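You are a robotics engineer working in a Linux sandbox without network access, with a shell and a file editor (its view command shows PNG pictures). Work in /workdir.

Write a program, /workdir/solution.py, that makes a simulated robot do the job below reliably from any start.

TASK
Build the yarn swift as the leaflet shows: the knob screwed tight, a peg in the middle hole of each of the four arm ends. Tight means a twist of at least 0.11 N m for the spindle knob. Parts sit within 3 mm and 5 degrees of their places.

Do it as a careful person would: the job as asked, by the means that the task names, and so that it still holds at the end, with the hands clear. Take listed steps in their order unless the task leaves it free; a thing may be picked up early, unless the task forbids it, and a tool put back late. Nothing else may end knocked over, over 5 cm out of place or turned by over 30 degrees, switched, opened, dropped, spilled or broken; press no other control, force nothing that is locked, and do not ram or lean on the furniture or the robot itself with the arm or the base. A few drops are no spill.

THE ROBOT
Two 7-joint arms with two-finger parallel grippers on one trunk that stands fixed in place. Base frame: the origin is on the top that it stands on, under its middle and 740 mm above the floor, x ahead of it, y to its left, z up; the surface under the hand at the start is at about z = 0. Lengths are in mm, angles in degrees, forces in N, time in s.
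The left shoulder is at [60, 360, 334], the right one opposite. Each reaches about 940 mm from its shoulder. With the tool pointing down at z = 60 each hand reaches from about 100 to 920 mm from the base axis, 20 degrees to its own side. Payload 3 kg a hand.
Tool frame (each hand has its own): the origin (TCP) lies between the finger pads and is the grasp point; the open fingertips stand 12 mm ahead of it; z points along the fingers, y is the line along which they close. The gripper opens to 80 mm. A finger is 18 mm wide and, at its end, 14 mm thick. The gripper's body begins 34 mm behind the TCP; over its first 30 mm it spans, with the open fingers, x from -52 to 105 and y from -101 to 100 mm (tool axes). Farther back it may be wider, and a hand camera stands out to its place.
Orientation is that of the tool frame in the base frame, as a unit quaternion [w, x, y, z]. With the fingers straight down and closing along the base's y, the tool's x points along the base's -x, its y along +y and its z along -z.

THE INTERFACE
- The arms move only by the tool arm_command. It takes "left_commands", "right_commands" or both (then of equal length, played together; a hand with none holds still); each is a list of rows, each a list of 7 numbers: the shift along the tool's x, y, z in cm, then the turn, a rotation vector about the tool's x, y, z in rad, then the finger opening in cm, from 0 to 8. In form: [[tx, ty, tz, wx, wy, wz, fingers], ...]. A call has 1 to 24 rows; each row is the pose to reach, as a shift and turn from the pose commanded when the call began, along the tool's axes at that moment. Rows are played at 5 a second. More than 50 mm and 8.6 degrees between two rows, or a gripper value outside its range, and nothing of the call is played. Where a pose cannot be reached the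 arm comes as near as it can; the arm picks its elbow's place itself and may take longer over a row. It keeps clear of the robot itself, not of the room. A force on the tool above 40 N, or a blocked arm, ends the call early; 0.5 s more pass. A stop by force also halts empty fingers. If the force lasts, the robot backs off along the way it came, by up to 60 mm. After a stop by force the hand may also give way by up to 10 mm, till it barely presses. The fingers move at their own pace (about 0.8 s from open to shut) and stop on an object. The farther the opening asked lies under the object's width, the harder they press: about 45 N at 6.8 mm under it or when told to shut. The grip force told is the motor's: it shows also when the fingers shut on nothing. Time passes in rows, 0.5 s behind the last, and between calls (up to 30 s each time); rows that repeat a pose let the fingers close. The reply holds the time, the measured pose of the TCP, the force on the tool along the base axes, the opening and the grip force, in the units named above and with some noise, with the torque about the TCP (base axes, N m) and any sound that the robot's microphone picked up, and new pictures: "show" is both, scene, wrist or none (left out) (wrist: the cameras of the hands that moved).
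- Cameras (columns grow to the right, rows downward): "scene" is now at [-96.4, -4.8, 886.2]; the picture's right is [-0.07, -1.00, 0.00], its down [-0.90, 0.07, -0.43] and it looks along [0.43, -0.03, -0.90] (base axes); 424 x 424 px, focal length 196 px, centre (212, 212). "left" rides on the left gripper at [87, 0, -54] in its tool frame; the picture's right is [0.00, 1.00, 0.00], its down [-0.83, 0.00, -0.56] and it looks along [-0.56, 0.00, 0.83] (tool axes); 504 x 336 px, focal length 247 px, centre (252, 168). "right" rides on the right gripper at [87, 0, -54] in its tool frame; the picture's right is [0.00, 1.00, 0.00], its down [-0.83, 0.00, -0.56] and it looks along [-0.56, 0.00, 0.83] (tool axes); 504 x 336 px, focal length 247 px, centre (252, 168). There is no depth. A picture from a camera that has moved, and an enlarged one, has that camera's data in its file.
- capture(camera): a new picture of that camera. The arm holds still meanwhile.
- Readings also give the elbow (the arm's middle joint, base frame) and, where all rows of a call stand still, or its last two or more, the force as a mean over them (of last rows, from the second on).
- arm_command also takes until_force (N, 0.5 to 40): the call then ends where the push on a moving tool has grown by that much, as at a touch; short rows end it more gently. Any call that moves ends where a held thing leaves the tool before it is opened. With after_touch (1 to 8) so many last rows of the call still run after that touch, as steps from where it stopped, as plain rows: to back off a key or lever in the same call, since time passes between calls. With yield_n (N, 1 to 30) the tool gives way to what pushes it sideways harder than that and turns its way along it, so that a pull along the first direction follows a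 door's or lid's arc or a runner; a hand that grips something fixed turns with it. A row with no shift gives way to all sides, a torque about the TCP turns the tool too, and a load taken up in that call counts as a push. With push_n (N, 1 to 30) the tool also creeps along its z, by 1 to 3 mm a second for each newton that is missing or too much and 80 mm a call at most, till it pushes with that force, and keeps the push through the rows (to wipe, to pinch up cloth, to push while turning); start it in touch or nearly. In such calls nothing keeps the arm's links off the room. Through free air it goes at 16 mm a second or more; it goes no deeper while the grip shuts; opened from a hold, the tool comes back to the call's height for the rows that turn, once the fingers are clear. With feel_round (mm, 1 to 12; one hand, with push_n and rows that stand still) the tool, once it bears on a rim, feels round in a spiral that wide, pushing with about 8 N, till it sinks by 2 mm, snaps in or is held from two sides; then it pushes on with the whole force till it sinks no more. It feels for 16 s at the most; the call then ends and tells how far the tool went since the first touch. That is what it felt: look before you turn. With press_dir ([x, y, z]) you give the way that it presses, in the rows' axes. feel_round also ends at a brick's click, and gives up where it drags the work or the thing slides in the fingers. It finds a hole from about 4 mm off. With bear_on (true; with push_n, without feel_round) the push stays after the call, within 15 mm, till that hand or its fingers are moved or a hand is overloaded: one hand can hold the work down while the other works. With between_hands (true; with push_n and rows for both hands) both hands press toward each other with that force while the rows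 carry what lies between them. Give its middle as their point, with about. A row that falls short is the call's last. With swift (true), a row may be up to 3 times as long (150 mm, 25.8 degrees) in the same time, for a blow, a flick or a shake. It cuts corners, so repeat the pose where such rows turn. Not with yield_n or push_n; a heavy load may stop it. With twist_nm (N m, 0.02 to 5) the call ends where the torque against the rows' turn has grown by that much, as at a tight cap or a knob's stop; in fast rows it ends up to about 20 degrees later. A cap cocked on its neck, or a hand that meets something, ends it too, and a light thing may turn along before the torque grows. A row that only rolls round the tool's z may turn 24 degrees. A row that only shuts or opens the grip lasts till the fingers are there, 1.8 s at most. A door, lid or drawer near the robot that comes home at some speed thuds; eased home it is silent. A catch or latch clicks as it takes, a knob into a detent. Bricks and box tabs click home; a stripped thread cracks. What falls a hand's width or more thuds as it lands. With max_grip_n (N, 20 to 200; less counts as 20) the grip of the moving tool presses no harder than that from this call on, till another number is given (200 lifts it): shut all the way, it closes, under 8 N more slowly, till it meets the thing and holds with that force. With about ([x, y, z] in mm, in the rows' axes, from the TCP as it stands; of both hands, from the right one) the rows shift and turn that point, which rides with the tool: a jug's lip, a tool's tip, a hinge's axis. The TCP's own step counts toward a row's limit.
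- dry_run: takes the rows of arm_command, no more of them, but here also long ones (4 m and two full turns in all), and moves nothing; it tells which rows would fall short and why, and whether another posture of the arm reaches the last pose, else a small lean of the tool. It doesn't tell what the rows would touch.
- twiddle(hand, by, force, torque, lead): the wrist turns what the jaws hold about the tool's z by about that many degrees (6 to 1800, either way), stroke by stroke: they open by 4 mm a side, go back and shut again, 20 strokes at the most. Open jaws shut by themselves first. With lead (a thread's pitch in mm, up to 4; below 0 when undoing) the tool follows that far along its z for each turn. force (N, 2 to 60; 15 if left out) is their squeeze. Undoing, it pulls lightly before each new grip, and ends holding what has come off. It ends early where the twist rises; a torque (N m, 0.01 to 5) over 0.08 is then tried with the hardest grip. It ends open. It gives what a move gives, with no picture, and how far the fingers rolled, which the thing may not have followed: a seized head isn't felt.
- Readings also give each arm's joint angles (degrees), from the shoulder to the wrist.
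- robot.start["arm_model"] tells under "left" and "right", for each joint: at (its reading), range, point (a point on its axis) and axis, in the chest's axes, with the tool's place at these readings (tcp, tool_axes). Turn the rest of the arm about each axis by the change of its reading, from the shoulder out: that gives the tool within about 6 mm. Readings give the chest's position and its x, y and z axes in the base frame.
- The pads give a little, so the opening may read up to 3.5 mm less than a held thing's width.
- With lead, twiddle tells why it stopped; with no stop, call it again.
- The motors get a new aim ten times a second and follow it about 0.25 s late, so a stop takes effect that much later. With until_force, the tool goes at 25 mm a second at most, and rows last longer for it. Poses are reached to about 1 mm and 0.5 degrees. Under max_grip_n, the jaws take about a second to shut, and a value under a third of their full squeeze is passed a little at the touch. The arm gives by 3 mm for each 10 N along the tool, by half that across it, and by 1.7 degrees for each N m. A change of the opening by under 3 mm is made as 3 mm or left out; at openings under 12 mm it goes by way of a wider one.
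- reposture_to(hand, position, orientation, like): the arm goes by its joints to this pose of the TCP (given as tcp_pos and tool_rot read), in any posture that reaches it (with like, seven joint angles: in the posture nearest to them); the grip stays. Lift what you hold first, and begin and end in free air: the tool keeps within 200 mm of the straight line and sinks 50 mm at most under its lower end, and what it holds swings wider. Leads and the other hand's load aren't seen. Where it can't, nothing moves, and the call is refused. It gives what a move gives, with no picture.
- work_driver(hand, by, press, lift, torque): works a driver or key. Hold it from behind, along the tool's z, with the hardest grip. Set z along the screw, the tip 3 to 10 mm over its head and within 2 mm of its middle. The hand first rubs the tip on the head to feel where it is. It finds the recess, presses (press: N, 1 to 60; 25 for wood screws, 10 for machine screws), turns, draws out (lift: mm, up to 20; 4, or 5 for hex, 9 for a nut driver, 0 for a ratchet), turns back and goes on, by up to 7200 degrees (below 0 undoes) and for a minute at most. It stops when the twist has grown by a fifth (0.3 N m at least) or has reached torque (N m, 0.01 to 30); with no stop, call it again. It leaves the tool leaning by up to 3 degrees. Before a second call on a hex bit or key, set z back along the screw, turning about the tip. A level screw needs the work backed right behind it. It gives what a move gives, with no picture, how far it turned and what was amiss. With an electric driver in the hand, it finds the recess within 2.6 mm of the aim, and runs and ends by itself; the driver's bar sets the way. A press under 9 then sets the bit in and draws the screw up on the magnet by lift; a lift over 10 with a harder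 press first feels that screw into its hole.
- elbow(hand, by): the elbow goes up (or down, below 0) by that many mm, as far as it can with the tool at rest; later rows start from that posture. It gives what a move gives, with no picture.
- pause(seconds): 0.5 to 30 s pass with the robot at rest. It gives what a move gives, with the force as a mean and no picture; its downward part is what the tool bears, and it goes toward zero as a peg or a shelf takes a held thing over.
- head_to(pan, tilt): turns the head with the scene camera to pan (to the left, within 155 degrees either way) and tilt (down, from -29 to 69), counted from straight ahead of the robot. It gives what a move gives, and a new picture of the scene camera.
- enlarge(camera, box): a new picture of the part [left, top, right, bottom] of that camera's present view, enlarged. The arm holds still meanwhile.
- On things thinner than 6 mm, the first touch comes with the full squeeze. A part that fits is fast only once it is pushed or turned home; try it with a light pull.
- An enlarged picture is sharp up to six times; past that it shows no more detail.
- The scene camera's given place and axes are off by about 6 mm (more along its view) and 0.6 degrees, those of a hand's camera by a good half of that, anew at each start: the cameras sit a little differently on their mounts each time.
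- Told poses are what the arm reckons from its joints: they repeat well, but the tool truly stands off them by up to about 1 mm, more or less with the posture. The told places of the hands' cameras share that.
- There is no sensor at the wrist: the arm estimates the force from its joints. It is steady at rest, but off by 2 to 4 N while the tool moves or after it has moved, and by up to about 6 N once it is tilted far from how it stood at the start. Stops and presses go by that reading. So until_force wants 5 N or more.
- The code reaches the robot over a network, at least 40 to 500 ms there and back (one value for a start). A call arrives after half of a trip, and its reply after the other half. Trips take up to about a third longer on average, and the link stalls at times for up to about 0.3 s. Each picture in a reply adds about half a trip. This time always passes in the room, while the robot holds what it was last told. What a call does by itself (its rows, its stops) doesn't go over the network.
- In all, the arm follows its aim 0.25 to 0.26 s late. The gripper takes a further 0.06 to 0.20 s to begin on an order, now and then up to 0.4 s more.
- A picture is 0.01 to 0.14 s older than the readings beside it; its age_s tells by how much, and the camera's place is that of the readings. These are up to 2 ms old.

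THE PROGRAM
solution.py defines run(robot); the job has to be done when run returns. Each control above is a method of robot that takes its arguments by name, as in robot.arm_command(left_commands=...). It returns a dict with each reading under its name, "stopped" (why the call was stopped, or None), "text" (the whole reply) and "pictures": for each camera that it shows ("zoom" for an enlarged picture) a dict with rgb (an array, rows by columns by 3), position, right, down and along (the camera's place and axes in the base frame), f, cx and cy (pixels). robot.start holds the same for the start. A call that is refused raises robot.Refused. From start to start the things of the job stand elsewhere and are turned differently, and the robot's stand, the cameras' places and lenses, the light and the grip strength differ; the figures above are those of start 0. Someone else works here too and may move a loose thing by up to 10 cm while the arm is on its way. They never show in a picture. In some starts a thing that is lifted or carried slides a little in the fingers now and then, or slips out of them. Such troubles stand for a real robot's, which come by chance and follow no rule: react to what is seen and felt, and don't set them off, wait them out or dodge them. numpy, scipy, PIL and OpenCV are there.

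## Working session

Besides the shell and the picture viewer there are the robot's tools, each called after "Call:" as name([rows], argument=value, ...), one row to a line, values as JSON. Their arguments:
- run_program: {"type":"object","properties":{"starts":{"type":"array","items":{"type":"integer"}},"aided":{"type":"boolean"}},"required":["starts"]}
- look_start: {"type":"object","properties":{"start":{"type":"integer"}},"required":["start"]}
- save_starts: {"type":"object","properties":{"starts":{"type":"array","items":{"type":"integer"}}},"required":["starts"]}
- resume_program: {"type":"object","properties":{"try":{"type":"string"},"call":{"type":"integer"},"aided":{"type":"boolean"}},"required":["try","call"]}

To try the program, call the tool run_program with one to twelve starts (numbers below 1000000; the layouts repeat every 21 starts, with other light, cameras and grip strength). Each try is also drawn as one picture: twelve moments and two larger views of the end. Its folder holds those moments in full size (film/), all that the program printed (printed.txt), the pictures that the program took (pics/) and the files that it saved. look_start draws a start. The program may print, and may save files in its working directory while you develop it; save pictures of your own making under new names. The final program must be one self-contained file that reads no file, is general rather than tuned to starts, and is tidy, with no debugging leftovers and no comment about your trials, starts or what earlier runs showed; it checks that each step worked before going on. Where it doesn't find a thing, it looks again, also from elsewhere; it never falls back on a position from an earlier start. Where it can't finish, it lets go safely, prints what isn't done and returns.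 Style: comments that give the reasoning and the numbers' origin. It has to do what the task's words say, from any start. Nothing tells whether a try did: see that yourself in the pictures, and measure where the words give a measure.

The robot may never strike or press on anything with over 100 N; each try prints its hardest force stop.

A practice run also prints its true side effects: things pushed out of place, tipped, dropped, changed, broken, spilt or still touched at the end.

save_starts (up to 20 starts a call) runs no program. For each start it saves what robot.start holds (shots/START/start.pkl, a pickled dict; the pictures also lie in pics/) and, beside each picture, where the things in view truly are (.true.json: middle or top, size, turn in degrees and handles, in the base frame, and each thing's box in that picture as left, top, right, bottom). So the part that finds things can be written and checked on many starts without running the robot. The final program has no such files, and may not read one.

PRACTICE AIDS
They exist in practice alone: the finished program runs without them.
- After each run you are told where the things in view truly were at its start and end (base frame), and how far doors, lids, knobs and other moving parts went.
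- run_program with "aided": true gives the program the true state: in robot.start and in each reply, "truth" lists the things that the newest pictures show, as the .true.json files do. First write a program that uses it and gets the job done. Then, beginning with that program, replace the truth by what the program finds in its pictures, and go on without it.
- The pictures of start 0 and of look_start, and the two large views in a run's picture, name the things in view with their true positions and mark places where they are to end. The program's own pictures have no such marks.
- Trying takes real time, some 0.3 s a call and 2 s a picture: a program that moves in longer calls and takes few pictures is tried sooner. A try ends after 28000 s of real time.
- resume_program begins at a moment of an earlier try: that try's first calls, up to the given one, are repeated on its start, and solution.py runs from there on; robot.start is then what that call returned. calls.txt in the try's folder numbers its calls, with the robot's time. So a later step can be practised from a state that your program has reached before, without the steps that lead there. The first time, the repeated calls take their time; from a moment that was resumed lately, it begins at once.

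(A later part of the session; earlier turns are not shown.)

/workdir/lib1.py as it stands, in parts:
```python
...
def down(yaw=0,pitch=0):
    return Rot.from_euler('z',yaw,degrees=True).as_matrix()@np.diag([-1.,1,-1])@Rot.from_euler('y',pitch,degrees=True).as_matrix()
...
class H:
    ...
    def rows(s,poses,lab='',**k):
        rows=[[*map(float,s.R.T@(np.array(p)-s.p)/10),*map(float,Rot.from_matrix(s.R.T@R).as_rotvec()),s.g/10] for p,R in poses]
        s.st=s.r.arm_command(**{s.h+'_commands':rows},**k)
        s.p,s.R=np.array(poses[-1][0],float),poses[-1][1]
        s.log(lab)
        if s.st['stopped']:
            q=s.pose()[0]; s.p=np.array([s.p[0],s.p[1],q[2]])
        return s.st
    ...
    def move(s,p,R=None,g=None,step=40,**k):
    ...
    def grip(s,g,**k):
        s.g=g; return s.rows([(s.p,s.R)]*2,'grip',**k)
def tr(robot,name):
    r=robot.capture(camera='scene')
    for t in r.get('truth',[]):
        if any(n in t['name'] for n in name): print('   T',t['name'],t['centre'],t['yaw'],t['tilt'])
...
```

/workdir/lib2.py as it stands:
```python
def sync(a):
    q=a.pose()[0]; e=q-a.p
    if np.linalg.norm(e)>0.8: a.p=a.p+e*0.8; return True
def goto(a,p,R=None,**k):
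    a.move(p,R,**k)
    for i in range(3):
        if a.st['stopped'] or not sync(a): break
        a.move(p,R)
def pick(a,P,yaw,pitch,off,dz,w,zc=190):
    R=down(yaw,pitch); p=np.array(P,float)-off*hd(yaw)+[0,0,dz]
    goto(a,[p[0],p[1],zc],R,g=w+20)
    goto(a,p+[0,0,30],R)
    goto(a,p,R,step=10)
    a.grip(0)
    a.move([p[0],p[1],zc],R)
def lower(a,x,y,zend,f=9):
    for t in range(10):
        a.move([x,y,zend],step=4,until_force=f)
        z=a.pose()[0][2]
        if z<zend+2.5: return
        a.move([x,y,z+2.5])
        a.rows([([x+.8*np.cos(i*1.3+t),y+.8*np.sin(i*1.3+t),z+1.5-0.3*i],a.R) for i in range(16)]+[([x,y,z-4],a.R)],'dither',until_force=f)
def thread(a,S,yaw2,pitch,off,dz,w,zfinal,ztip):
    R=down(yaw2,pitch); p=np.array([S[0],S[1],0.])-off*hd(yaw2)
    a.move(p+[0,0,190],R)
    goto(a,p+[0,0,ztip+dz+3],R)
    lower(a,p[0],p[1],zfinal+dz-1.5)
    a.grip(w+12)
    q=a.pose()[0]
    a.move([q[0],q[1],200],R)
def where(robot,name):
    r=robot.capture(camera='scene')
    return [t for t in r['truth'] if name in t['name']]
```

```bash
cd /workdir; grep -v -E "^(right|chest|head|left_elb)" runs/012_start0/printed.txt | cut -c1-400
```

```text
[{'name': 'spindle knob', 'centre': [512.0, -20.0, 138.0], 'size': [34.0, 33.0, 21.0], 'yaw': 91.0, 'tilt': 2, 'foot_top_z': [127.0, 149.0]}, {'name': 'swift foot with spindle', 'centre': [511.0, -20.0, 67.0], 'size': [260.0, 34.0, 111.0], 'yaw': 91.0, 'tilt': 0, 'foot_top_z': [11.0, 122.0]}]
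 [511. -20. 145.] [511.0, -20.4, 144.8] F [1.2, 1.4, 1.5] T [0.03, 0.11, 0.07] 33.1 
   T spindle knob [508.0, -20.0, 138.0] 91.0 2
   T swift foot with spindle [511.0, -20.0, 67.0] 91.0 0
 [511. -20. 143.] [511.1, -20.4, 143.0] F [2.3, 0.0, 3.1] T [0.0, 0.31, 0.11] 33.1 
 [511. -20. 142.] [511.1, -20.4, 141.7] F [1.6, -0.1, 2.9] T [0.07, 0.24, 0.09] 33.1 
 [511. -20. 141.] [511.3, -20.3, 140.5] F [3.0, 0.5, 1.9] T [0.0, 0.27, 0.11] 33.1 
 [511. -20. 140.] [511.4, -20.2, 140.1] F [2.8, 0.4, 3.8] T [0.05, 0.17, 0.14] 33.1 
 [511. -20. 139.] [511.4, -20.3, 140.1] F [2.3, 0.6, 5.6] T [0.06, 0.17, 0.15] 33.1 
 [511. -20. 138.] [511.5, -20.4, 140.1] F [1.8, 1.1, 7.6] T [0.07, 0.18, 0.15] 33.1 
   T spindle knob [509.0, -20.0, 133.0] 91.0 2
   T swift foot with spindle [511.0, -20.0, 67.0] 91.0 0
clock: 242.7
left_tcp_pos: [510.2, -17.0, 131.3]
left_tool_rot: [0.004, 1.0, -0.006, 0.001]
left_contact_force: [0.4, -1.8, 2.4]
left_mean force: [0.43, -1.8, 2.43]
left_torque: [0.29, -0.03, 0.08]
left_grip_width: 51.6
left_finger_force: 0.1
left_joint angles: [-1.0, 30.6, 41.8, 118.2, -30.3, 41.8, -120.7]
fingers rolled: 720.0
strokes: 5
['stopped', 'text', 'clock', 'left_tcp_pos', 'left_tool_rot', 'left_contact_force', 'left_mean force', 'left_torque', 'left_grip_width', 'left_finger_force', 'left_joint angles', 'left_elbow', 'right_tcp_pos', 'right_tool_rot', 'right_contact_force', 'right_mean force', 'right_torque', 'right_grip_width', 'right_finger_force', 'right_joint angles', 'right_elbow', 'chest position', 'chest axes', 'h
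   T swift arm [511.0, -17.0, 90.0] 132.0 0
   T swift arm [511.0, -17.0, 90.0] 42.0 180
   T spindle knob [511.0, -17.0, 124.0] 91.0 0
   T swift foot with spindle [511.0, -17.0, 67.0] 86.0 0
clock: 297.1
left_tcp_pos: [509.9, -16.3, 128.8]
left_tool_rot: [0.005, 1.0, -0.008, -0.003]
left_contact_force: [-0.6, 1.3, 1.5]
left_mean force: [-0.58, 1.38, 1.44]
left_torque: [-0.06, -0.02, 0.04]
left_grip_width: 51.6
left_finger_force: 0.1
left_joint angles: [-0.7, 30.7, 41.3, 118.3, -29.4, 41.4, -121.7]
fingers rolled: 720.0
strokes: 5
['stopped', 'text', 'clock', 'left_tcp_pos', 'left_tool_rot', 'left_contact_force', 'left_mean force', 'left_torque', 'left_grip_width', 'left_finger_force', 'left_joint angles', 'left_elbow', 'right_tcp_pos', 'right_tool_rot', 'right_contact_force', 'right_mean force', 'right_torque', 'right_grip_width', 'right_finger_force', 'right_joint angles', 'right_elbow', 'chest position', 'chest axes', 'h
   T swift arm [510.0, -16.0, 90.0] 131.0 0
   T swift arm [510.0, -16.0, 90.0] 41.0 180
   T spindle knob [510.0, -16.0, 122.0] 90.0 0
   T swift foot with spindle [510.0, -16.0, 67.0] 85.0 0
clock: 350.8
left_tcp_pos: [508.8, -15.1, 126.2]
left_tool_rot: [0.004, 1.0, -0.014, -0.004]
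left_contact_force: [0.7, -0.6, 1.5]
left_mean force: [0.61, -0.46, 1.25]
left_torque: [0.17, 0.0, 0.16]
left_grip_width: 51.6
left_finger_force: 0.1
left_joint angles: [-0.7, 30.9, 41.2, 118.4, -29.6, 41.4, -122.3]
fingers rolled: 720.0
strokes: 5
['stopped', 'text', 'clock', 'left_tcp_pos', 'left_tool_rot', 'left_contact_force', 'left_mean force', 'left_torque', 'left_grip_width', 'left_finger_force', 'left_joint angles', 'left_elbow', 'right_tcp_pos', 'right_tool_rot', 'right_contact_force', 'right_mean force', 'right_torque', 'right_grip_width', 'right_finger_force', 'right_joint angles', 'right_elbow', 'chest position', 'chest axes', 'h
   T swift arm [510.0, -15.0, 90.0] 131.0 0
   T swift arm [510.0, -15.0, 90.0] 41.0 180
   T spindle knob [509.0, -15.0, 119.0] 89.0 0
   T swift foot with spindle [509.0, -15.0, 67.0] 85.0 0
```

```bash
cd /workdir; ls; ls runs; tail -4 runs/012_start0/calls.txt; cat lib1.py lib2.py > solution.py; cat >> solution.py <<'E'
def run(robot):
    for i in range(2):
        r=robot.twiddle(hand='left',by=1080,lead=1.25,torque=0.15)
        print('\n'.join(x for x in r['text'].split('\n') if not x.startswith(('right','chest','head','left_elb'))))
        print('STOPPED',r['stopped'],{k:v for k,v in r.items() if not k.startswith(('left','right','chest','head','truth','pictures','text'))})
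        for t in robot.capture(camera='scene')['truth']:
            if 'knob' in t['name'] or 'spindle' in t['name'] or 'arm' in t['name']: print(t)
E
```

```text
lib0.py
lib1.py
lib2.py
mont.py
mosaic.py
pics
runs
shots
solution.py
start0
002_start0
003_start0
004_start0
004_start9
005_start0
006_start0
007_start0
008_start0
008_start5
009_start0
010_start0
011_start0
012_start0
139 297.1 s twiddle
140 297.1 s capture
141 350.8 s twiddle
142 350.9 s capture
```

Call:
resume_program(try="runs/012_start0", call=142, aided=true)

```text
start 0: the program ran to its end; ended at 405 s after 4 calls; force stops 0; side effects: none; picture: runs/013_start0/film.png
truly, at the start (base frame, mm): cross foot middle [410.0, -315.0, 22.0], turned 90.0 degrees; swift spacer middle [515.0, -230.0, 31.0], turned 90.0 degrees; swift arm middle [620.0, -256.0, 20.0], turned 90.0 degrees; nylon washer middle [515.0, -310.0, 15.0], turned 90.0 degrees; swift arm middle [620.0, 216.0, 20.0], turned 90.0 degrees; nylon washer middle [407.0, -56.0, 15.0], turned -30.0 degrees; yarn peg middle [415.0, 170.0, 66.0], turned 90.0 degrees; yarn peg middle [415.0, 228.0, 66.0], turned 90.0 degrees; yarn peg middle [415.0, 286.0, 66.0], turned 90.0 degrees; yarn peg middle [415.0, 344.0, 66.0], turned 90.0 degrees; spindle knob middle [515.0, 280.0, 22.0], turned 90.0 degrees; swift foot with spindle middle [515.0, -20.0, 67.0], turned 90.0 degrees; grey project board middle [515.0, -20.0, 16.0], turned 90.0 degrees; yarn swift leaflet middle [208.0, -31.0, 133.0], turned 80.0 degrees
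truly, at the end (base frame, mm): cross foot middle [509.0, -15.0, 22.0], turned 163.0 degrees; swift spacer middle [509.0, -16.0, 53.0], turned -105.0 degrees; swift arm middle [509.0, -15.0, 90.0], turned -56.0 degrees; nylon washer middle [509.0, -16.0, 77.0], turned -105.0 degrees; swift arm middle [509.0, -15.0, 90.0], turned -145.0 degrees; nylon washer middle [509.0, -15.0, 103.0], turned 5.0 degrees; yarn peg middle [408.0, 169.0, 66.0], turned 91.0 degrees; yarn peg middle [407.0, 227.0, 66.0], turned 91.0 degrees; yarn peg middle [406.0, 285.0, 66.0], turned 102.0 degrees; yarn peg middle [405.0, 343.0, 66.0], turned 91.0 degrees; spindle knob middle [509.0, -15.0, 119.0], turned 136.0 degrees; swift foot with spindle middle [509.0, -15.0, 67.0], turned -107.0 degrees; grey project board middle [510.0, -19.0, 16.0], turned 91.0 degrees; yarn swift leaflet middle [208.0, -31.0, 133.0], turned 80.0 degrees
clock: 389.5
left_tcp_pos: [509.0, -15.1, 124.8]
left_tool_rot: [0.003, 0.774, 0.633, -0.01]
left_contact_force: [-0.5, 1.6, 3.2]
left_mean force: [-0.44, 1.52, 3.24]
left_torque: [-0.11, -0.08, 0.07]
left_grip_width: 51.6
left_finger_force: 0.2
left_joint angles: [12.7, 26.4, 27.1, 119.5, -17.1, 37.9, -50.4]
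fingers rolled: 271.0
strokes: 4
stopped: the twist at the wrist rose to the torque asked for
STOPPED the twist at the wrist rose to the torque asked for {'stopped': 'the twist at the wrist rose to the torque asked for', 'clock': 389.5, 'fingers rolled': 271.0, 'strokes': 4}
{'name': 'swift arm', 'centre': [509.0, -15.0, 90.0], 'size': [400.0, 28.0, 18.0], 'yaw': -29.0, 'tilt': 0, 'foot_top_z': [81.0, 99.0]}
{'name': 'swift arm', 'centre': [509.0, -15.0, 90.0], 'size': [400.0, 28.0, 18.0], 'yaw': -118.0, 'tilt': 180, 'foot_top_z': [81.0, 99.0]}
{'name': 'spindle knob', 'centre': [509.0, -15.0, 119.0], 'size': [34.0, 33.0, 21.0], 'yaw': 169.0, 'tilt': 0, 'foot_top_z': [108.0, 129.0]}
{'name': 'swift foot with spindle', 'centre': [509.0, -15.0, 67.0], 'size': [260.0, 34.0, 111.0], 'yaw': -76.0, 'tilt': 0, 'foot_top_z': [11.0, 122.0]}
clock: 404.8
left_tcp_pos: [509.4, -14.5, 124.6]
left_tool_rot: [0.003, 0.918, 0.396, -0.01]
left_contact_force: [1.4, -1.4, -0.1]
left_mean force: [1.5, -1.45, -0.1]
left_torque: [0.23, 0.07, 0.03]
left_grip_width: 51.6
left_finger_force: 0.1
left_joint angles: [7.1, 28.0, 32.8, 118.9, -21.8, 39.3, -79.4]
fingers rolled: 24.0
strokes: 2
stopped: the twist at the wrist rose to the torque asked for
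STOPPED the twist at the wrist rose to the torque asked for {'stopped': 'the twist at the wrist rose to the torque asked for', 'clock': 404.8, 'fingers rolled': 24.0, 'strokes': 2}
{'name': 'swift arm', 'centre': [509.0, -15.0, 90.0], 'size': [400.0, 28.0, 18.0], 'yaw': -56.0, 'tilt': 0, 'foot_top_z': [81.0, 99.0]}
{'name': 'swift arm', 'centre': [509.0, -15.0, 90.0], 'size': [400.0, 28.0, 18.0], 'yaw': -145.0, 'tilt': 180, 'foot_top_z': [81.0, 99.0]}
{'name': 'spindle knob', 'centre': [509.0, -15.0, 119.0], 'size': [34.0, 33.0, 21.0], 'yaw': 136.0, 'tilt': 0, 'foot_top_z': [108.0, 129.0]}
{'name': 'swift foot with spindle', 'centre': [509.0, -15.0, 67.0], 'size': [260.0, 34.0, 111.0], 'yaw': -107.0, 'tilt': 0, 'foot_top_z': [11.0, 122.0]}
```

```bash
cd /workdir; cat lib1.py lib2.py > solution.py; cat >> solution.py <<'E'
def T(st):
    d={t['name']:t for t in st.get('truth',[])}
    k,f=d.get('spindle knob'),d.get('swift foot with spindle')
    if k and f: print('      knob',k['centre'],k['yaw'],'foot',f['centre'],f['yaw'],'rel',(k['yaw']-f['yaw']+180)%360-180, [x for x in st['text'].split('\n') if 'sound' in x or 'stopped' in x])
def run(robot):
    l=H(robot,'left',52)
    robot.capture(camera='scene')
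    Rz=lambda a: Rot.from_euler('z',a,degrees=True).as_matrix()
    l.move(l.p,Rz(144)@l.R)
    l.grip(0); T(l.st)
    l.move(l.p-[0,0,5],step=1); T(l.st)
    for i in range(6):
        l.move(l.p,Rz(-15)@l.R); T(l.st)
    for i in range(36):
        l.move(l.p,Rz(-4)@l.R); T(l.st)
E
```

```text
(no output)
```

Call:
resume_program(try="runs/012_start0", call=142, aided=true)

```text
start 0: the program ran to its end; ended at 391 s after 46 calls; force stops 0; side effects: swift knob is still touched; picture: runs/014_start0/film.png
truly, at the start (base frame, mm): cross foot middle [410.0, -315.0, 22.0], turned 90.0 degrees; swift spacer middle [515.0, -230.0, 31.0], turned 90.0 degrees; swift arm middle [620.0, -256.0, 20.0], turned 90.0 degrees; nylon washer middle [515.0, -310.0, 15.0], turned 90.0 degrees; swift arm middle [620.0, 216.0, 20.0], turned 90.0 degrees; nylon washer middle [407.0, -56.0, 15.0], turned -30.0 degrees; yarn peg middle [415.0, 170.0, 66.0], turned 90.0 degrees; yarn peg middle [415.0, 228.0, 66.0], turned 90.0 degrees; yarn peg middle [415.0, 286.0, 66.0], turned 90.0 degrees; yarn peg middle [415.0, 344.0, 66.0], turned 90.0 degrees; spindle knob middle [515.0, 280.0, 22.0], turned 90.0 degrees; swift foot with spindle middle [515.0, -20.0, 67.0], turned 90.0 degrees; grey project board middle [515.0, -20.0, 16.0], turned 90.0 degrees; yarn swift leaflet middle [208.0, -31.0, 133.0], turned 80.0 degrees
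truly, at the end (base frame, mm): cross foot middle [510.0, -16.0, 22.0], turned -111.0 degrees; swift spacer middle [510.0, -16.0, 53.0], turned -21.0 degrees; swift arm middle [510.0, -16.0, 90.0], turned 32.0 degrees; nylon washer middle [510.0, -16.0, 77.0], turned -21.0 degrees; swift arm middle [509.0, -16.0, 90.0], turned -58.0 degrees; nylon washer middle [510.0, -16.0, 103.0], turned 92.0 degrees; yarn peg middle [408.0, 169.0, 66.0], turned 91.0 degrees; yarn peg middle [407.0, 227.0, 66.0], turned 91.0 degrees; yarn peg middle [406.0, 285.0, 66.0], turned 102.0 degrees; yarn peg middle [405.0, 343.0, 66.0], turned 91.0 degrees; spindle knob middle [510.0, -16.0, 119.0], turned -144.0 degrees; swift foot with spindle middle [510.0, -16.0, 67.0], turned -23.0 degrees; grey project board middle [510.0, -19.0, 16.0], turned 91.0 degrees; yarn swift leaflet middle [208.0, -31.0, 133.0], turned 80.0 degrees
 -88.0 foot [509.0, -16.0, 67.0] 33.0 rel -121.0 []
 [508.9 -15.4 121.1] [509.4, -15.6, 125.2] F [1.8, -1.0, 10.7] T [0.11, 0.08, 0.34] 33.1 
      knob [509.0, -15.0, 119.0] -92.0 foot [509.0, -15.0, 67.0] 30.0 rel -122.0 []
 [508.9 -15.4 121.1] [508.8, -15.9, 125.2] F [-1.0, -0.7, 10.7] T [0.3, 0.21, 0.24] 33.1 
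      knob [509.0, -16.0, 119.0] -96.0 foot [509.0, -16.0, 67.0] 25.0 rel -121.0 []
 [508.9 -15.4 121.1] [509.3, -15.7, 125.2] F [-0.3, 1.4, 11.2] T [-0.05, 0.12, 0.14] 33.1 
      knob [509.0, -16.0, 119.0] -100.0 foot [509.0, -16.0, 67.0] 21.0 rel -121.0 []
 [508.9 -15.4 121.1] [509.2, -15.7, 125.2] F [-1.3, 0.7, 10.7] T [0.14, 0.29, 0.36] 33.1 
      knob [509.0, -16.0, 119.0] -104.0 foot [509.0, -16.0, 67.0] 17.0 rel -121.0 []
 [508.9 -15.4 121.1] [509.6, -15.9, 125.2] F [1.2, -0.9, 13.0] T [0.1, 0.01, 0.17] 33.1 
      knob [510.0, -16.0, 119.0] -108.0 foot [510.0, -16.0, 67.0] 13.0 rel -121.0 []
 [508.9 -15.4 121.1] [509.4, -16.2, 125.2] F [0.4, -2.8, 10.9] T [0.41, 0.25, 0.37] 33.1 
      knob [509.0, -16.0, 119.0] -112.0 foot [509.0, -16.0, 67.0] 10.0 rel -122.0 []
 [508.9 -15.4 121.1] [509.7, -15.9, 125.2] F [-0.2, 1.3, 10.0] T [0.04, 0.2, 0.29] 33.1 
      knob [509.0, -15.0, 119.0] -116.0 foot [509.0, -15.0, 67.0] 5.0 rel -121.0 []
 [508.9 -15.4 121.1] [509.1, -16.2, 125.2] F [-2.4, 0.2, 12.7] T [0.12, 0.06, 0.25] 33.1 
      knob [509.0, -16.0, 119.0] -120.0 foot [509.0, -16.0, 67.0] 1.0 rel -121.0 []
 [508.9 -15.4 121.1] [509.4, -16.2, 125.2] F [-2.6, -0.6, 12.7] T [0.14, -0.08, 0.32] 33.1 
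      knob [509.0, -16.0, 119.0] -124.0 foot [509.0, -16.0, 67.0] -2.0 rel -122.0 []
 [508.9 -15.4 121.1] [509.7, -16.0, 125.2] F [0.1, 1.2, 10.0] T [0.06, 0.11, 0.36] 33.1 
      knob [509.0, -16.0, 119.0] -128.0 foot [509.0, -16.0, 67.0] -6.0 rel -122.0 []
 [508.9 -15.4 121.1] [509.3, -16.2, 125.2] F [-1.8, 1.9, 11.1] T [0.06, -0.03, 0.23] 33.1 
      knob [509.0, -16.0, 119.0] -132.0 foot [509.0, -16.0, 67.0] -11.0 rel -121.0 []
 [508.9 -15.4 121.1] [509.3, -16.2, 125.2] F [-0.7, 1.4, 14.4] T [0.05, 0.2, 0.14] 33.1 
      knob [509.0, -16.0, 119.0] -136.0 foot [509.0, -16.0, 67.0] -15.0 rel -121.0 []
 [508.9 -15.4 121.1] [509.6, -16.0, 125.2] F [-2.2, 1.3, 9.6] T [0.04, -0.02, 0.31] 33.1 
      knob [509.0, -16.0, 119.0] -140.0 foot [509.0, -16.0, 67.0] -18.0 rel -122.0 []
 [508.9 -15.4 121.1] [509.8, -16.0, 125.2] F [-0.3, 0.3, 9.0] T [0.11, 0.2, 0.32] 33.1 
      knob [510.0, -16.0, 119.0] -144.0 foot [510.0, -16.0, 67.0] -23.0 rel -121.0 []
```

```bash
cd /workdir; paste - - < <(tail -n +2 runs/014_start0/printed.txt) | cut -c22-260
```

```text
.1] [509.3, -15.3, 126.3] F [0.5, -0.2, 3.5] T [-0.04, 0.11, 0.06] 33.1 	      knob [510.0, -15.0, 119.0] 89.0 foot [510.0, -15.0, 67.0] 85.0 rel 4.0 []
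[509.7, -15.4, 126.3] F [-2.8, 3.3, 13.3] T [-0.05, 0.2, 0.03] 33.1 	      knob [510.0, -15.0, 119.0] 89.0 foot [510.0, -15.0, 67.0] 85.0 rel 4.0 []
[509.4, -15.3, 126.2] F [-0.3, 3.4, 11.7] T [0.08, 0.13, 0.1] 33.1 	      knob [510.0, -15.0, 119.0] 74.0 foot [510.0, -15.0, 67.0] 85.0 rel -11.0 []
[509.5, -15.3, 126.1] F [-2.1, 3.5, 11.2] T [-0.08, -0.02, 0.07] 33.1 	      knob [510.0, -15.0, 119.0] 59.0 foot [510.0, -15.0, 67.0] 85.0 rel -26.0 []
[509.7, -15.3, 126.1] F [-1.7, 1.9, 14.1] T [0.18, 0.06, 0.05] 33.1 	      knob [510.0, -15.0, 119.0] 44.0 foot [510.0, -15.0, 67.0] 85.0 rel -41.0 []
[509.6, -15.3, 126.0] F [1.1, 4.1, 12.7] T [-0.12, 0.54, 0.09] 33.1 	      knob [510.0, -15.0, 119.0] 29.0 foot [510.0, -15.0, 67.0] 85.0 rel -56.0 []
[509.8, -15.3, 125.9] F [-1.6, 4.3, 13.2] T [0.07, 0.31, 0.09] 33.1 	      knob [510.0, -15.0, 119.0] 14.0 foot [510.0, -15.0, 67.0] 85.0 rel -71.0 []
[509.8, -15.4, 125.9] F [1.2, 2.5, 12.8] T [0.1, 0.34, -0.01] 33.1 	      knob [510.0, -15.0, 119.0] -1.0 foot [510.0, -15.0, 67.0] 85.0 rel -86.0 []
[509.8, -15.4, 125.9] F [-1.8, 3.6, 12.6] T [0.21, 0.09, 0.19] 33.1 	      knob [510.0, -15.0, 119.0] -5.0 foot [510.0, -15.0, 67.0] 85.0 rel -90.0 []
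[509.6, -15.4, 125.9] F [-0.9, -0.9, 13.7] T [0.46, 0.27, 0.16] 33.1 	      knob [509.0, -15.0, 119.0] -9.0 foot [510.0, -15.0, 67.0] 85.0 rel -94.0 []
[509.5, -15.4, 125.9] F [-1.0, 2.6, 9.7] T [0.16, 0.1, 0.02] 33.1 	      knob [509.0, -15.0, 119.0] -13.0 foot [509.0, -15.0, 67.0] 85.0 rel -98.0 []
[509.8, -15.5, 125.8] F [-0.4, 1.4, 13.1] T [0.58, 0.03, 0.17] 33.1 	      knob [510.0, -15.0, 119.0] -17.0 foot [510.0, -15.0, 67.0] 85.0 rel -102.0 []
[509.8, -15.4, 125.7] F [-2.4, 2.9, 12.6] T [0.32, 0.15, 0.11] 33.1 	      knob [510.0, -15.0, 119.0] -21.0 foot [510.0, -16.0, 67.0] 85.0 rel -106.0 []
[509.5, -15.4, 125.7] F [1.7, 3.6, 9.5] T [0.15, -0.01, 0.13] 33.1 	      knob [509.0, -15.0, 119.0] -25.0 foot [510.0, -15.0, 67.0] 85.0 rel -110.0 []
[509.6, -15.4, 125.7] F [0.1, 0.1, 11.0] T [0.46, -0.09, 0.09] 33.1 	      knob [509.0, -15.0, 119.0] -29.0 foot [510.0, -16.0, 67.0] 84.0 rel -113.0 []
[509.6, -15.5, 125.7] F [2.0, 0.7, 10.3] T [0.39, 0.04, 0.12] 33.1 	      knob [509.0, -16.0, 119.0] -33.0 foot [510.0, -16.0, 67.0] 84.0 rel -117.0 []
[509.7, -15.5, 125.6] F [1.0, 1.8, 11.4] T [0.25, 0.29, 0.39] 33.1 	      knob [510.0, -16.0, 119.0] -37.0 foot [510.0, -16.0, 67.0] 84.0 rel -121.0 []
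[509.2, -16.0, 125.3] F [-1.8, -1.0, 10.3] T [0.49, -0.03, 0.32] 33.1 	      knob [509.0, -16.0, 119.0] -41.0 foot [509.0, -16.0, 67.0] 81.0 rel -122.0 []
[508.9, -15.7, 125.3] F [-1.1, 0.0, 10.2] T [0.44, 0.17, 0.31] 33.1 	      knob [509.0, -16.0, 119.0] -45.0 foot [509.0, -16.0, 67.0] 77.0 rel -122.0 []
[508.9, -15.6, 125.3] F [-1.1, 0.1, 12.4] T [0.45, 0.09, 0.33] 33.1 	      knob [509.0, -16.0, 119.0] -48.0 foot [509.0, -16.0, 67.0] 73.0 rel -121.0 []
[509.2, -15.7, 125.3] F [-1.1, 1.8, 10.9] T [0.39, 0.1, 0.31] 33.1 	      knob [509.0, -16.0, 119.0] -53.0 foot [509.0, -16.0, 67.0] 69.0 rel -122.0 []
[509.4, -16.1, 125.3] F [-0.4, 0.3, 9.9] T [0.39, 0.02, 0.32] 33.1 	      knob [509.0, -16.0, 119.0] -56.0 foot [509.0, -16.0, 67.0] 65.0 rel -121.0 []
[509.4, -15.4, 125.3] F [-0.8, 0.0, 10.1] T [0.33, 0.22, 0.21] 33.1 	      knob [509.0, -15.0, 119.0] -60.0 foot [509.0, -15.0, 67.0] 61.0 rel -121.0 []
[509.3, -15.4, 125.3] F [0.8, 0.7, 12.1] T [0.44, 0.07, 0.35] 33.1 	      knob [509.0, -15.0, 119.0] -65.0 foot [509.0, -15.0, 67.0] 57.0 rel -122.0 []
[509.0, -15.8, 125.3] F [-1.0, 1.1, 10.3] T [0.28, 0.08, 0.19] 33.1 	      knob [509.0, -16.0, 119.0] -69.0 foot [509.0, -16.0, 67.0] 53.0 rel -122.0 []
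[509.3, -15.6, 125.2] F [-1.8, 1.3, 12.4] T [0.09, 0.05, 0.3] 33.1 	      knob [509.0, -16.0, 119.0] -72.0 foot [509.0, -16.0, 67.0] 49.0 rel -121.0 []
[509.3, -15.6, 125.2] F [-0.5, 1.1, 11.6] T [0.23, 0.13, 0.39] 33.1 	      knob [509.0, -16.0, 119.0] -77.0 foot [509.0, -16.0, 67.0] 45.0 rel -122.0 []
[509.2, -15.7, 125.2] F [-0.9, 1.3, 10.7] T [0.08, 0.14, 0.24] 33.1 	      knob [509.0, -16.0, 119.0] -81.0 foot [509.0, -16.0, 67.0] 41.0 rel -122.0 []
[509.5, -15.7, 125.2] F [2.7, -1.1, 10.2] T [0.16, 0.21, 0.23] 33.1 	      knob [510.0, -16.0, 119.0] -84.0 foot [510.0, -16.0, 67.0] 37.0 rel -121.0 []
[509.2, -15.8, 125.2] F [0.2, -0.4, 9.7] T [0.09, 0.05, 0.18] 33.1 	      knob [509.0, -16.0, 119.0] -88.0 foot [509.0, -16.0, 67.0] 33.0 rel -121.0 []
[509.4, -15.6, 125.2] F [1.8, -1.0, 10.7] T [0.11, 0.08, 0.34] 33.1 	      knob [509.0, -15.0, 119.0] -92.0 foot [509.0, -15.0, 67.0] 30.0 rel -122.0 []
[508.8, -15.9, 125.2] F [-1.0, -0.7, 10.7] T [0.3, 0.21, 0.24] 33.1 	      knob [509.0, -16.0, 119.0] -96.0 foot [509.0, -16.0, 67.0] 25.0 rel -121.0 []
[509.3, -15.7, 125.2] F [-0.3, 1.4, 11.2] T [-0.05, 0.12, 0.14] 33.1 	      knob [509.0, -16.0, 119.0] -100.0 foot [509.0, -16.0, 67.0] 21.0 rel -121.0 []
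[509.2, -15.7, 125.2] F [-1.3, 0.7, 10.7] T [0.14, 0.29, 0.36] 33.1 	      knob [509.0, -16.0, 119.0] -104.0 foot [509.0, -16.0, 67.0] 17.0 rel -121.0 []
[509.6, -15.9, 125.2] F [1.2, -0.9, 13.0] T [0.1, 0.01, 0.17] 33.1 	      knob [510.0, -16.0, 119.0] -108.0 foot [510.0, -16.0, 67.0] 13.0 rel -121.0 []
[509.4, -16.2, 125.2] F [0.4, -2.8, 10.9] T [0.41, 0.25, 0.37] 33.1 	      knob [509.0, -16.0, 119.0] -112.0 foot [509.0, -16.0, 67.0] 10.0 rel -122.0 []
[509.7, -15.9, 125.2] F [-0.2, 1.3, 10.0] T [0.04, 0.2, 0.29] 33.1 	      knob [509.0, -15.0, 119.0] -116.0 foot [509.0, -15.0, 67.0] 5.0 rel -121.0 []
[509.1, -16.2, 125.2] F [-2.4, 0.2, 12.7] T [0.12, 0.06, 0.25] 33.1 	      knob [509.0, -16.0, 119.0] -120.0 foot [509.0, -16.0, 67.0] 1.0 rel -121.0 []
[509.4, -16.2, 125.2] F [-2.6, -0.6, 12.7] T [0.14, -0.08, 0.32] 33.1 	      knob [509.0, -16.0, 119.0] -124.0 foot [509.0, -16.0, 67.0] -2.0 rel -122.0 []
[509.7, -16.0, 125.2] F [0.1, 1.2, 10.0] T [0.06, 0.11, 0.36] 33.1 	      knob [509.0, -16.0, 119.0] -128.0 foot [509.0, -16.0, 67.0] -6.0 rel -122.0 []
[509.3, -16.2, 125.2] F [-1.8, 1.9, 11.1] T [0.06, -0.03, 0.23] 33.1 	      knob [509.0, -16.0, 119.0] -132.0 foot [509.0, -16.0, 67.0] -11.0 rel -121.0 []
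[509.3, -16.2, 125.2] F [-0.7, 1.4, 14.4] T [0.05, 0.2, 0.14] 33.1 	      knob [509.0, -16.0, 119.0] -136.0 foot [509.0, -16.0, 67.0] -15.0 rel -121.0 []
[509.6, -16.0, 125.2] F [-2.2, 1.3, 9.6] T [0.04, -0.02, 0.31] 33.1 	      knob [509.0, -16.0, 119.0] -140.0 foot [509.0, -16.0, 67.0] -18.0 rel -122.0 []
[509.8, -16.0, 125.2] F [-0.3, 0.3, 9.0] T [0.11, 0.2, 0.32] 33.1 	      knob [510.0, -16.0, 119.0] -144.0 foot [510.0, -16.0, 67.0] -23.0 rel -121.0 []
```

```bash
cd /workdir; tail -1 runs/014_start0/calls.txt; cat lib1.py lib2.py > solution.py; cat >> solution.py <<'E'
def T(st,names=('spindle knob','swift foot with spindle')):
    print('      ',[(t['name'][:10],t['centre'],t['yaw'],t['tilt']) for t in st.get('truth',[]) if t['name'] in names], [x for x in st['text'].split('\n') if 'sound' in x ])
def run(robot):
    l=H(robot,'left',52)
    robot.capture(camera='scene')
    Rz=lambda a: Rot.from_euler('z',a,degrees=True).as_matrix()
    l.move(l.p,Rz(144)@l.R)
    l.grip(0); T(l.st)
    l.move(l.p-[0,0,11],step=1); T(l.st)
    l.move(l.p,Rz(-110)@l.R); T(l.st)
    for i in range(10):
        l.move(l.p,Rz(-3)@l.R); T(l.st)
    l.move(l.p+[0,0,10],step=1); l.grip(50)
    l.move(l.p+[0,0,110]); l.move([450,250,240],down(-90)); l.move([450,250,240],down(0))
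    tt=robot.capture(camera='scene')['truth']
    arm=[t for t in tt if t['name']=='swift arm'][0]
    pegs=sorted([t['centre'] for t in tt if t['name']=='yarn peg'],key=lambda c:-c[1])
    for k in range(2):
        P=pegs[k]
        goto(l,[P[0],P[1],200],down(0),g=36); goto(l,[P[0],P[1],92],step=10,show='wrist'); l.grip(0)
        for z in (94,97,102,110): l.move([P[0],P[1],z],step=2)
        l.move([P[0],P[1],215],show='wrist')
        robot.enlarge(camera='left',box=[147,140,357,280])
        arm=[t for t in robot.capture(camera='scene')['truth'] if t['name']=='swift arm'][0]
        a=np.radians(arm['yaw']+90*k); Q=np.array(arm['centre'][:2])+155*np.array([np.cos(a),np.sin(a)])
        l.move([*Q,215]); goto(l,[*Q,180],show='wrist')
        for z in np.arange(177,148,-2.):
            l.rows([([*Q,z],l.R)]*2); T(l.st,['swift arm'])
            if l.st['left_contact_force'][2]>14: break
        robot.capture(camera='left')
        l.grip(36); l.move([*Q,240],show='wrist'); l.move([450,300,240]); tr(robot,['peg','arm','spindle'])
E
```

```text
188 391.2 s arm_command
```

Call:
resume_program(try="runs/012_start0", call=142, aided=true)

```text
start 0: the program ran to its end; ended at 459 s after 94 calls; force stops 0; side effects: none; picture: runs/015_start0/film.png
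truly, at the start (base frame, mm): cross foot middle [410.0, -315.0, 22.0], turned 90.0 degrees; swift spacer middle [515.0, -230.0, 31.0], turned 90.0 degrees; swift arm middle [620.0, -256.0, 20.0], turned 90.0 degrees; nylon washer middle [515.0, -310.0, 15.0], turned 90.0 degrees; swift arm middle [620.0, 216.0, 20.0], turned 90.0 degrees; nylon washer middle [407.0, -56.0, 15.0], turned -30.0 degrees; yarn peg middle [415.0, 170.0, 66.0], turned 90.0 degrees; yarn peg middle [415.0, 228.0, 66.0], turned 90.0 degrees; yarn peg middle [415.0, 286.0, 66.0], turned 90.0 degrees; yarn peg middle [415.0, 344.0, 66.0], turned 90.0 degrees; spindle knob middle [515.0, 280.0, 22.0], turned 90.0 degrees; swift foot with spindle middle [515.0, -20.0, 67.0], turned 90.0 degrees; grey project board middle [515.0, -20.0, 16.0], turned 90.0 degrees; yarn swift leaflet middle [208.0, -31.0, 133.0], turned 80.0 degrees
truly, at the end (base frame, mm): cross foot middle [510.0, -16.0, 22.0], turned -5.0 degrees; swift spacer middle [510.0, -16.0, 53.0], turned 85.0 degrees; swift arm middle [510.0, -16.0, 90.0], turned 130.0 degrees; swift arm middle [510.0, -16.0, 90.0], turned 40.0 degrees; nylon washer middle [510.0, -16.0, 103.0], turned -170.0 degrees; yarn peg middle [408.0, 169.0, 66.0], turned 91.0 degrees; yarn peg middle [407.0, 227.0, 66.0], turned 91.0 degrees; yarn peg middle [392.0, -116.0, 133.0], turned 99.0 degrees; yarn peg middle [410.0, 102.0, 133.0], turned 93.0 degrees; spindle knob middle [510.0, -16.0, 119.0], turned -37.0 degrees; orange t-shirt middle [338.0, 569.0, 31.0], its own corners (two of the hem, then the upper outer ends) [[327.0, 601.0, 9.0], [320.0, 575.0, 1.0], [252.0, 511.0, 1.0], [438.0, 597.0, 2.0]], the middle of its top edge [355.0, 526.0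, 2.0], 22% lying open; grey project board middle [510.0, -19.0, 16.0], turned 91.0 degrees; swift foot with spindle middle [510.0, -16.0, 67.0], turned 84.0 degrees; yarn swift leaflet middle [208.0, -31.0, 133.0], turned 80.0 degrees
30.0, 0), ('swift arm', [510.0, -17.0, 90.0], 40.0, 179)] []
 [ 391.3 -115.6  165. ] [390.9, -115.4, 164.8] F [-0.1, -0.1, 1.9] T [0.07, -0.16, 0.1] 14.9 
       [('swift arm', [510.0, -17.0, 90.0], 130.0, 0), ('swift arm', [510.0, -17.0, 90.0], 40.0, 180)] []
 [ 391.3 -115.6  163. ] [391.0, -115.4, 162.8] F [0.6, 0.4, 1.4] T [-0.01, -0.02, 0.24] 14.9 
       [('swift arm', [510.0, -17.0, 90.0], 130.0, 0), ('swift arm', [510.0, -17.0, 90.0], 40.0, 180)] []
 [ 391.3 -115.6  161. ] [390.9, -115.3, 160.7] F [-0.4, -0.2, 1.6] T [0.02, -0.18, 0.07] 14.9 
       [('swift arm', [510.0, -17.0, 90.0], 130.0, 0), ('swift arm', [510.0, -17.0, 90.0], 40.0, 180)] []
 [ 391.3 -115.6  159. ] [390.8, -115.5, 159.4] F [-0.3, -0.3, 1.0] T [0.12, -0.16, 0.11] 14.9 
       [('swift arm', [510.0, -17.0, 90.0], 130.0, 0), ('swift arm', [510.0, -17.0, 90.0], 40.0, 180)] []
 [ 391.3 -115.6  157. ] [390.8, -115.5, 157.1] F [0.5, 0.4, 1.7] T [0.1, -0.09, 0.21] 14.9 
       [('swift arm', [510.0, -17.0, 90.0], 130.0, 0), ('swift arm', [510.0, -17.0, 90.0], 40.0, 179)] []
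 [ 391.3 -115.6  155. ] [391.1, -116.1, 155.3] F [1.5, 0.5, 3.0] T [0.2, -0.01, 0.11] 14.9 
       [('swift arm', [510.0, -17.0, 90.0], 130.0, 0), ('swift arm', [509.0, -17.0, 90.0], 40.0, 178)] []
 [ 391.3 -115.6  153. ] [391.3, -116.1, 153.1] F [1.5, 0.3, 2.4] T [0.13, -0.11, 0.18] 14.9 
       [('swift arm', [510.0, -17.0, 90.0], 130.0, 0), ('swift arm', [510.0, -16.0, 91.0], 40.0, 177)] []
 [ 391.3 -115.6  151. ] [391.3, -116.2, 151.5] F [0.8, -1.8, 4.5] T [0.47, -0.1, 0.15] 14.9 
       [('swift arm', [510.0, -17.0, 90.0], 130.0, 0), ('swift arm', [510.0, -16.0, 91.0], 40.0, 176)] []
 [ 391.3 -115.6  149. ] [391.0, -116.6, 150.7] F [0.9, -0.5, 7.6] T [0.21, -0.21, 0.14] 14.9 
       [('swift arm', [510.0, -16.0, 90.0], 130.0, 0), ('swift arm', [510.0, -16.0, 91.0], 40.0, 176)] []
grip [ 391.3 -115.6  149. ] [391.0, -116.5, 150.9] F [1.4, 0.2, 1.7] T [0.05, 0.02, 0.27] 35.8 
 [ 391.3 -115.6  240. ] [391.5, -114.8, 240.0] F [0.7, 0.4, 0.8] T [-0.02, -0.07, 0.13] 35.8 
 [450. 300. 240.] [448.3, 300.9, 237.2] F [-0.9, 0.0, 3.4] T [-0.04, -0.21, 0.01] 35.8 
   T swift arm [510.0, -16.0, 90.0] 130.0 0
   T swift arm [510.0, -16.0, 90.0] 40.0 180
   T yarn peg [408.0, 169.0, 66.0] 91.0 0
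   T yarn peg [407.0, 227.0, 66.0] 91.0 0
   T yarn peg [392.0, -116.0, 133.0] 99.0 0
   T yarn peg [410.0, 102.0, 133.0] 93.0 0
   T spindle knob [510.0, -16.0, 119.0] -37.0 0
   T swift foot with spindle [510.0, -16.0, 67.0] 84.0 0
```

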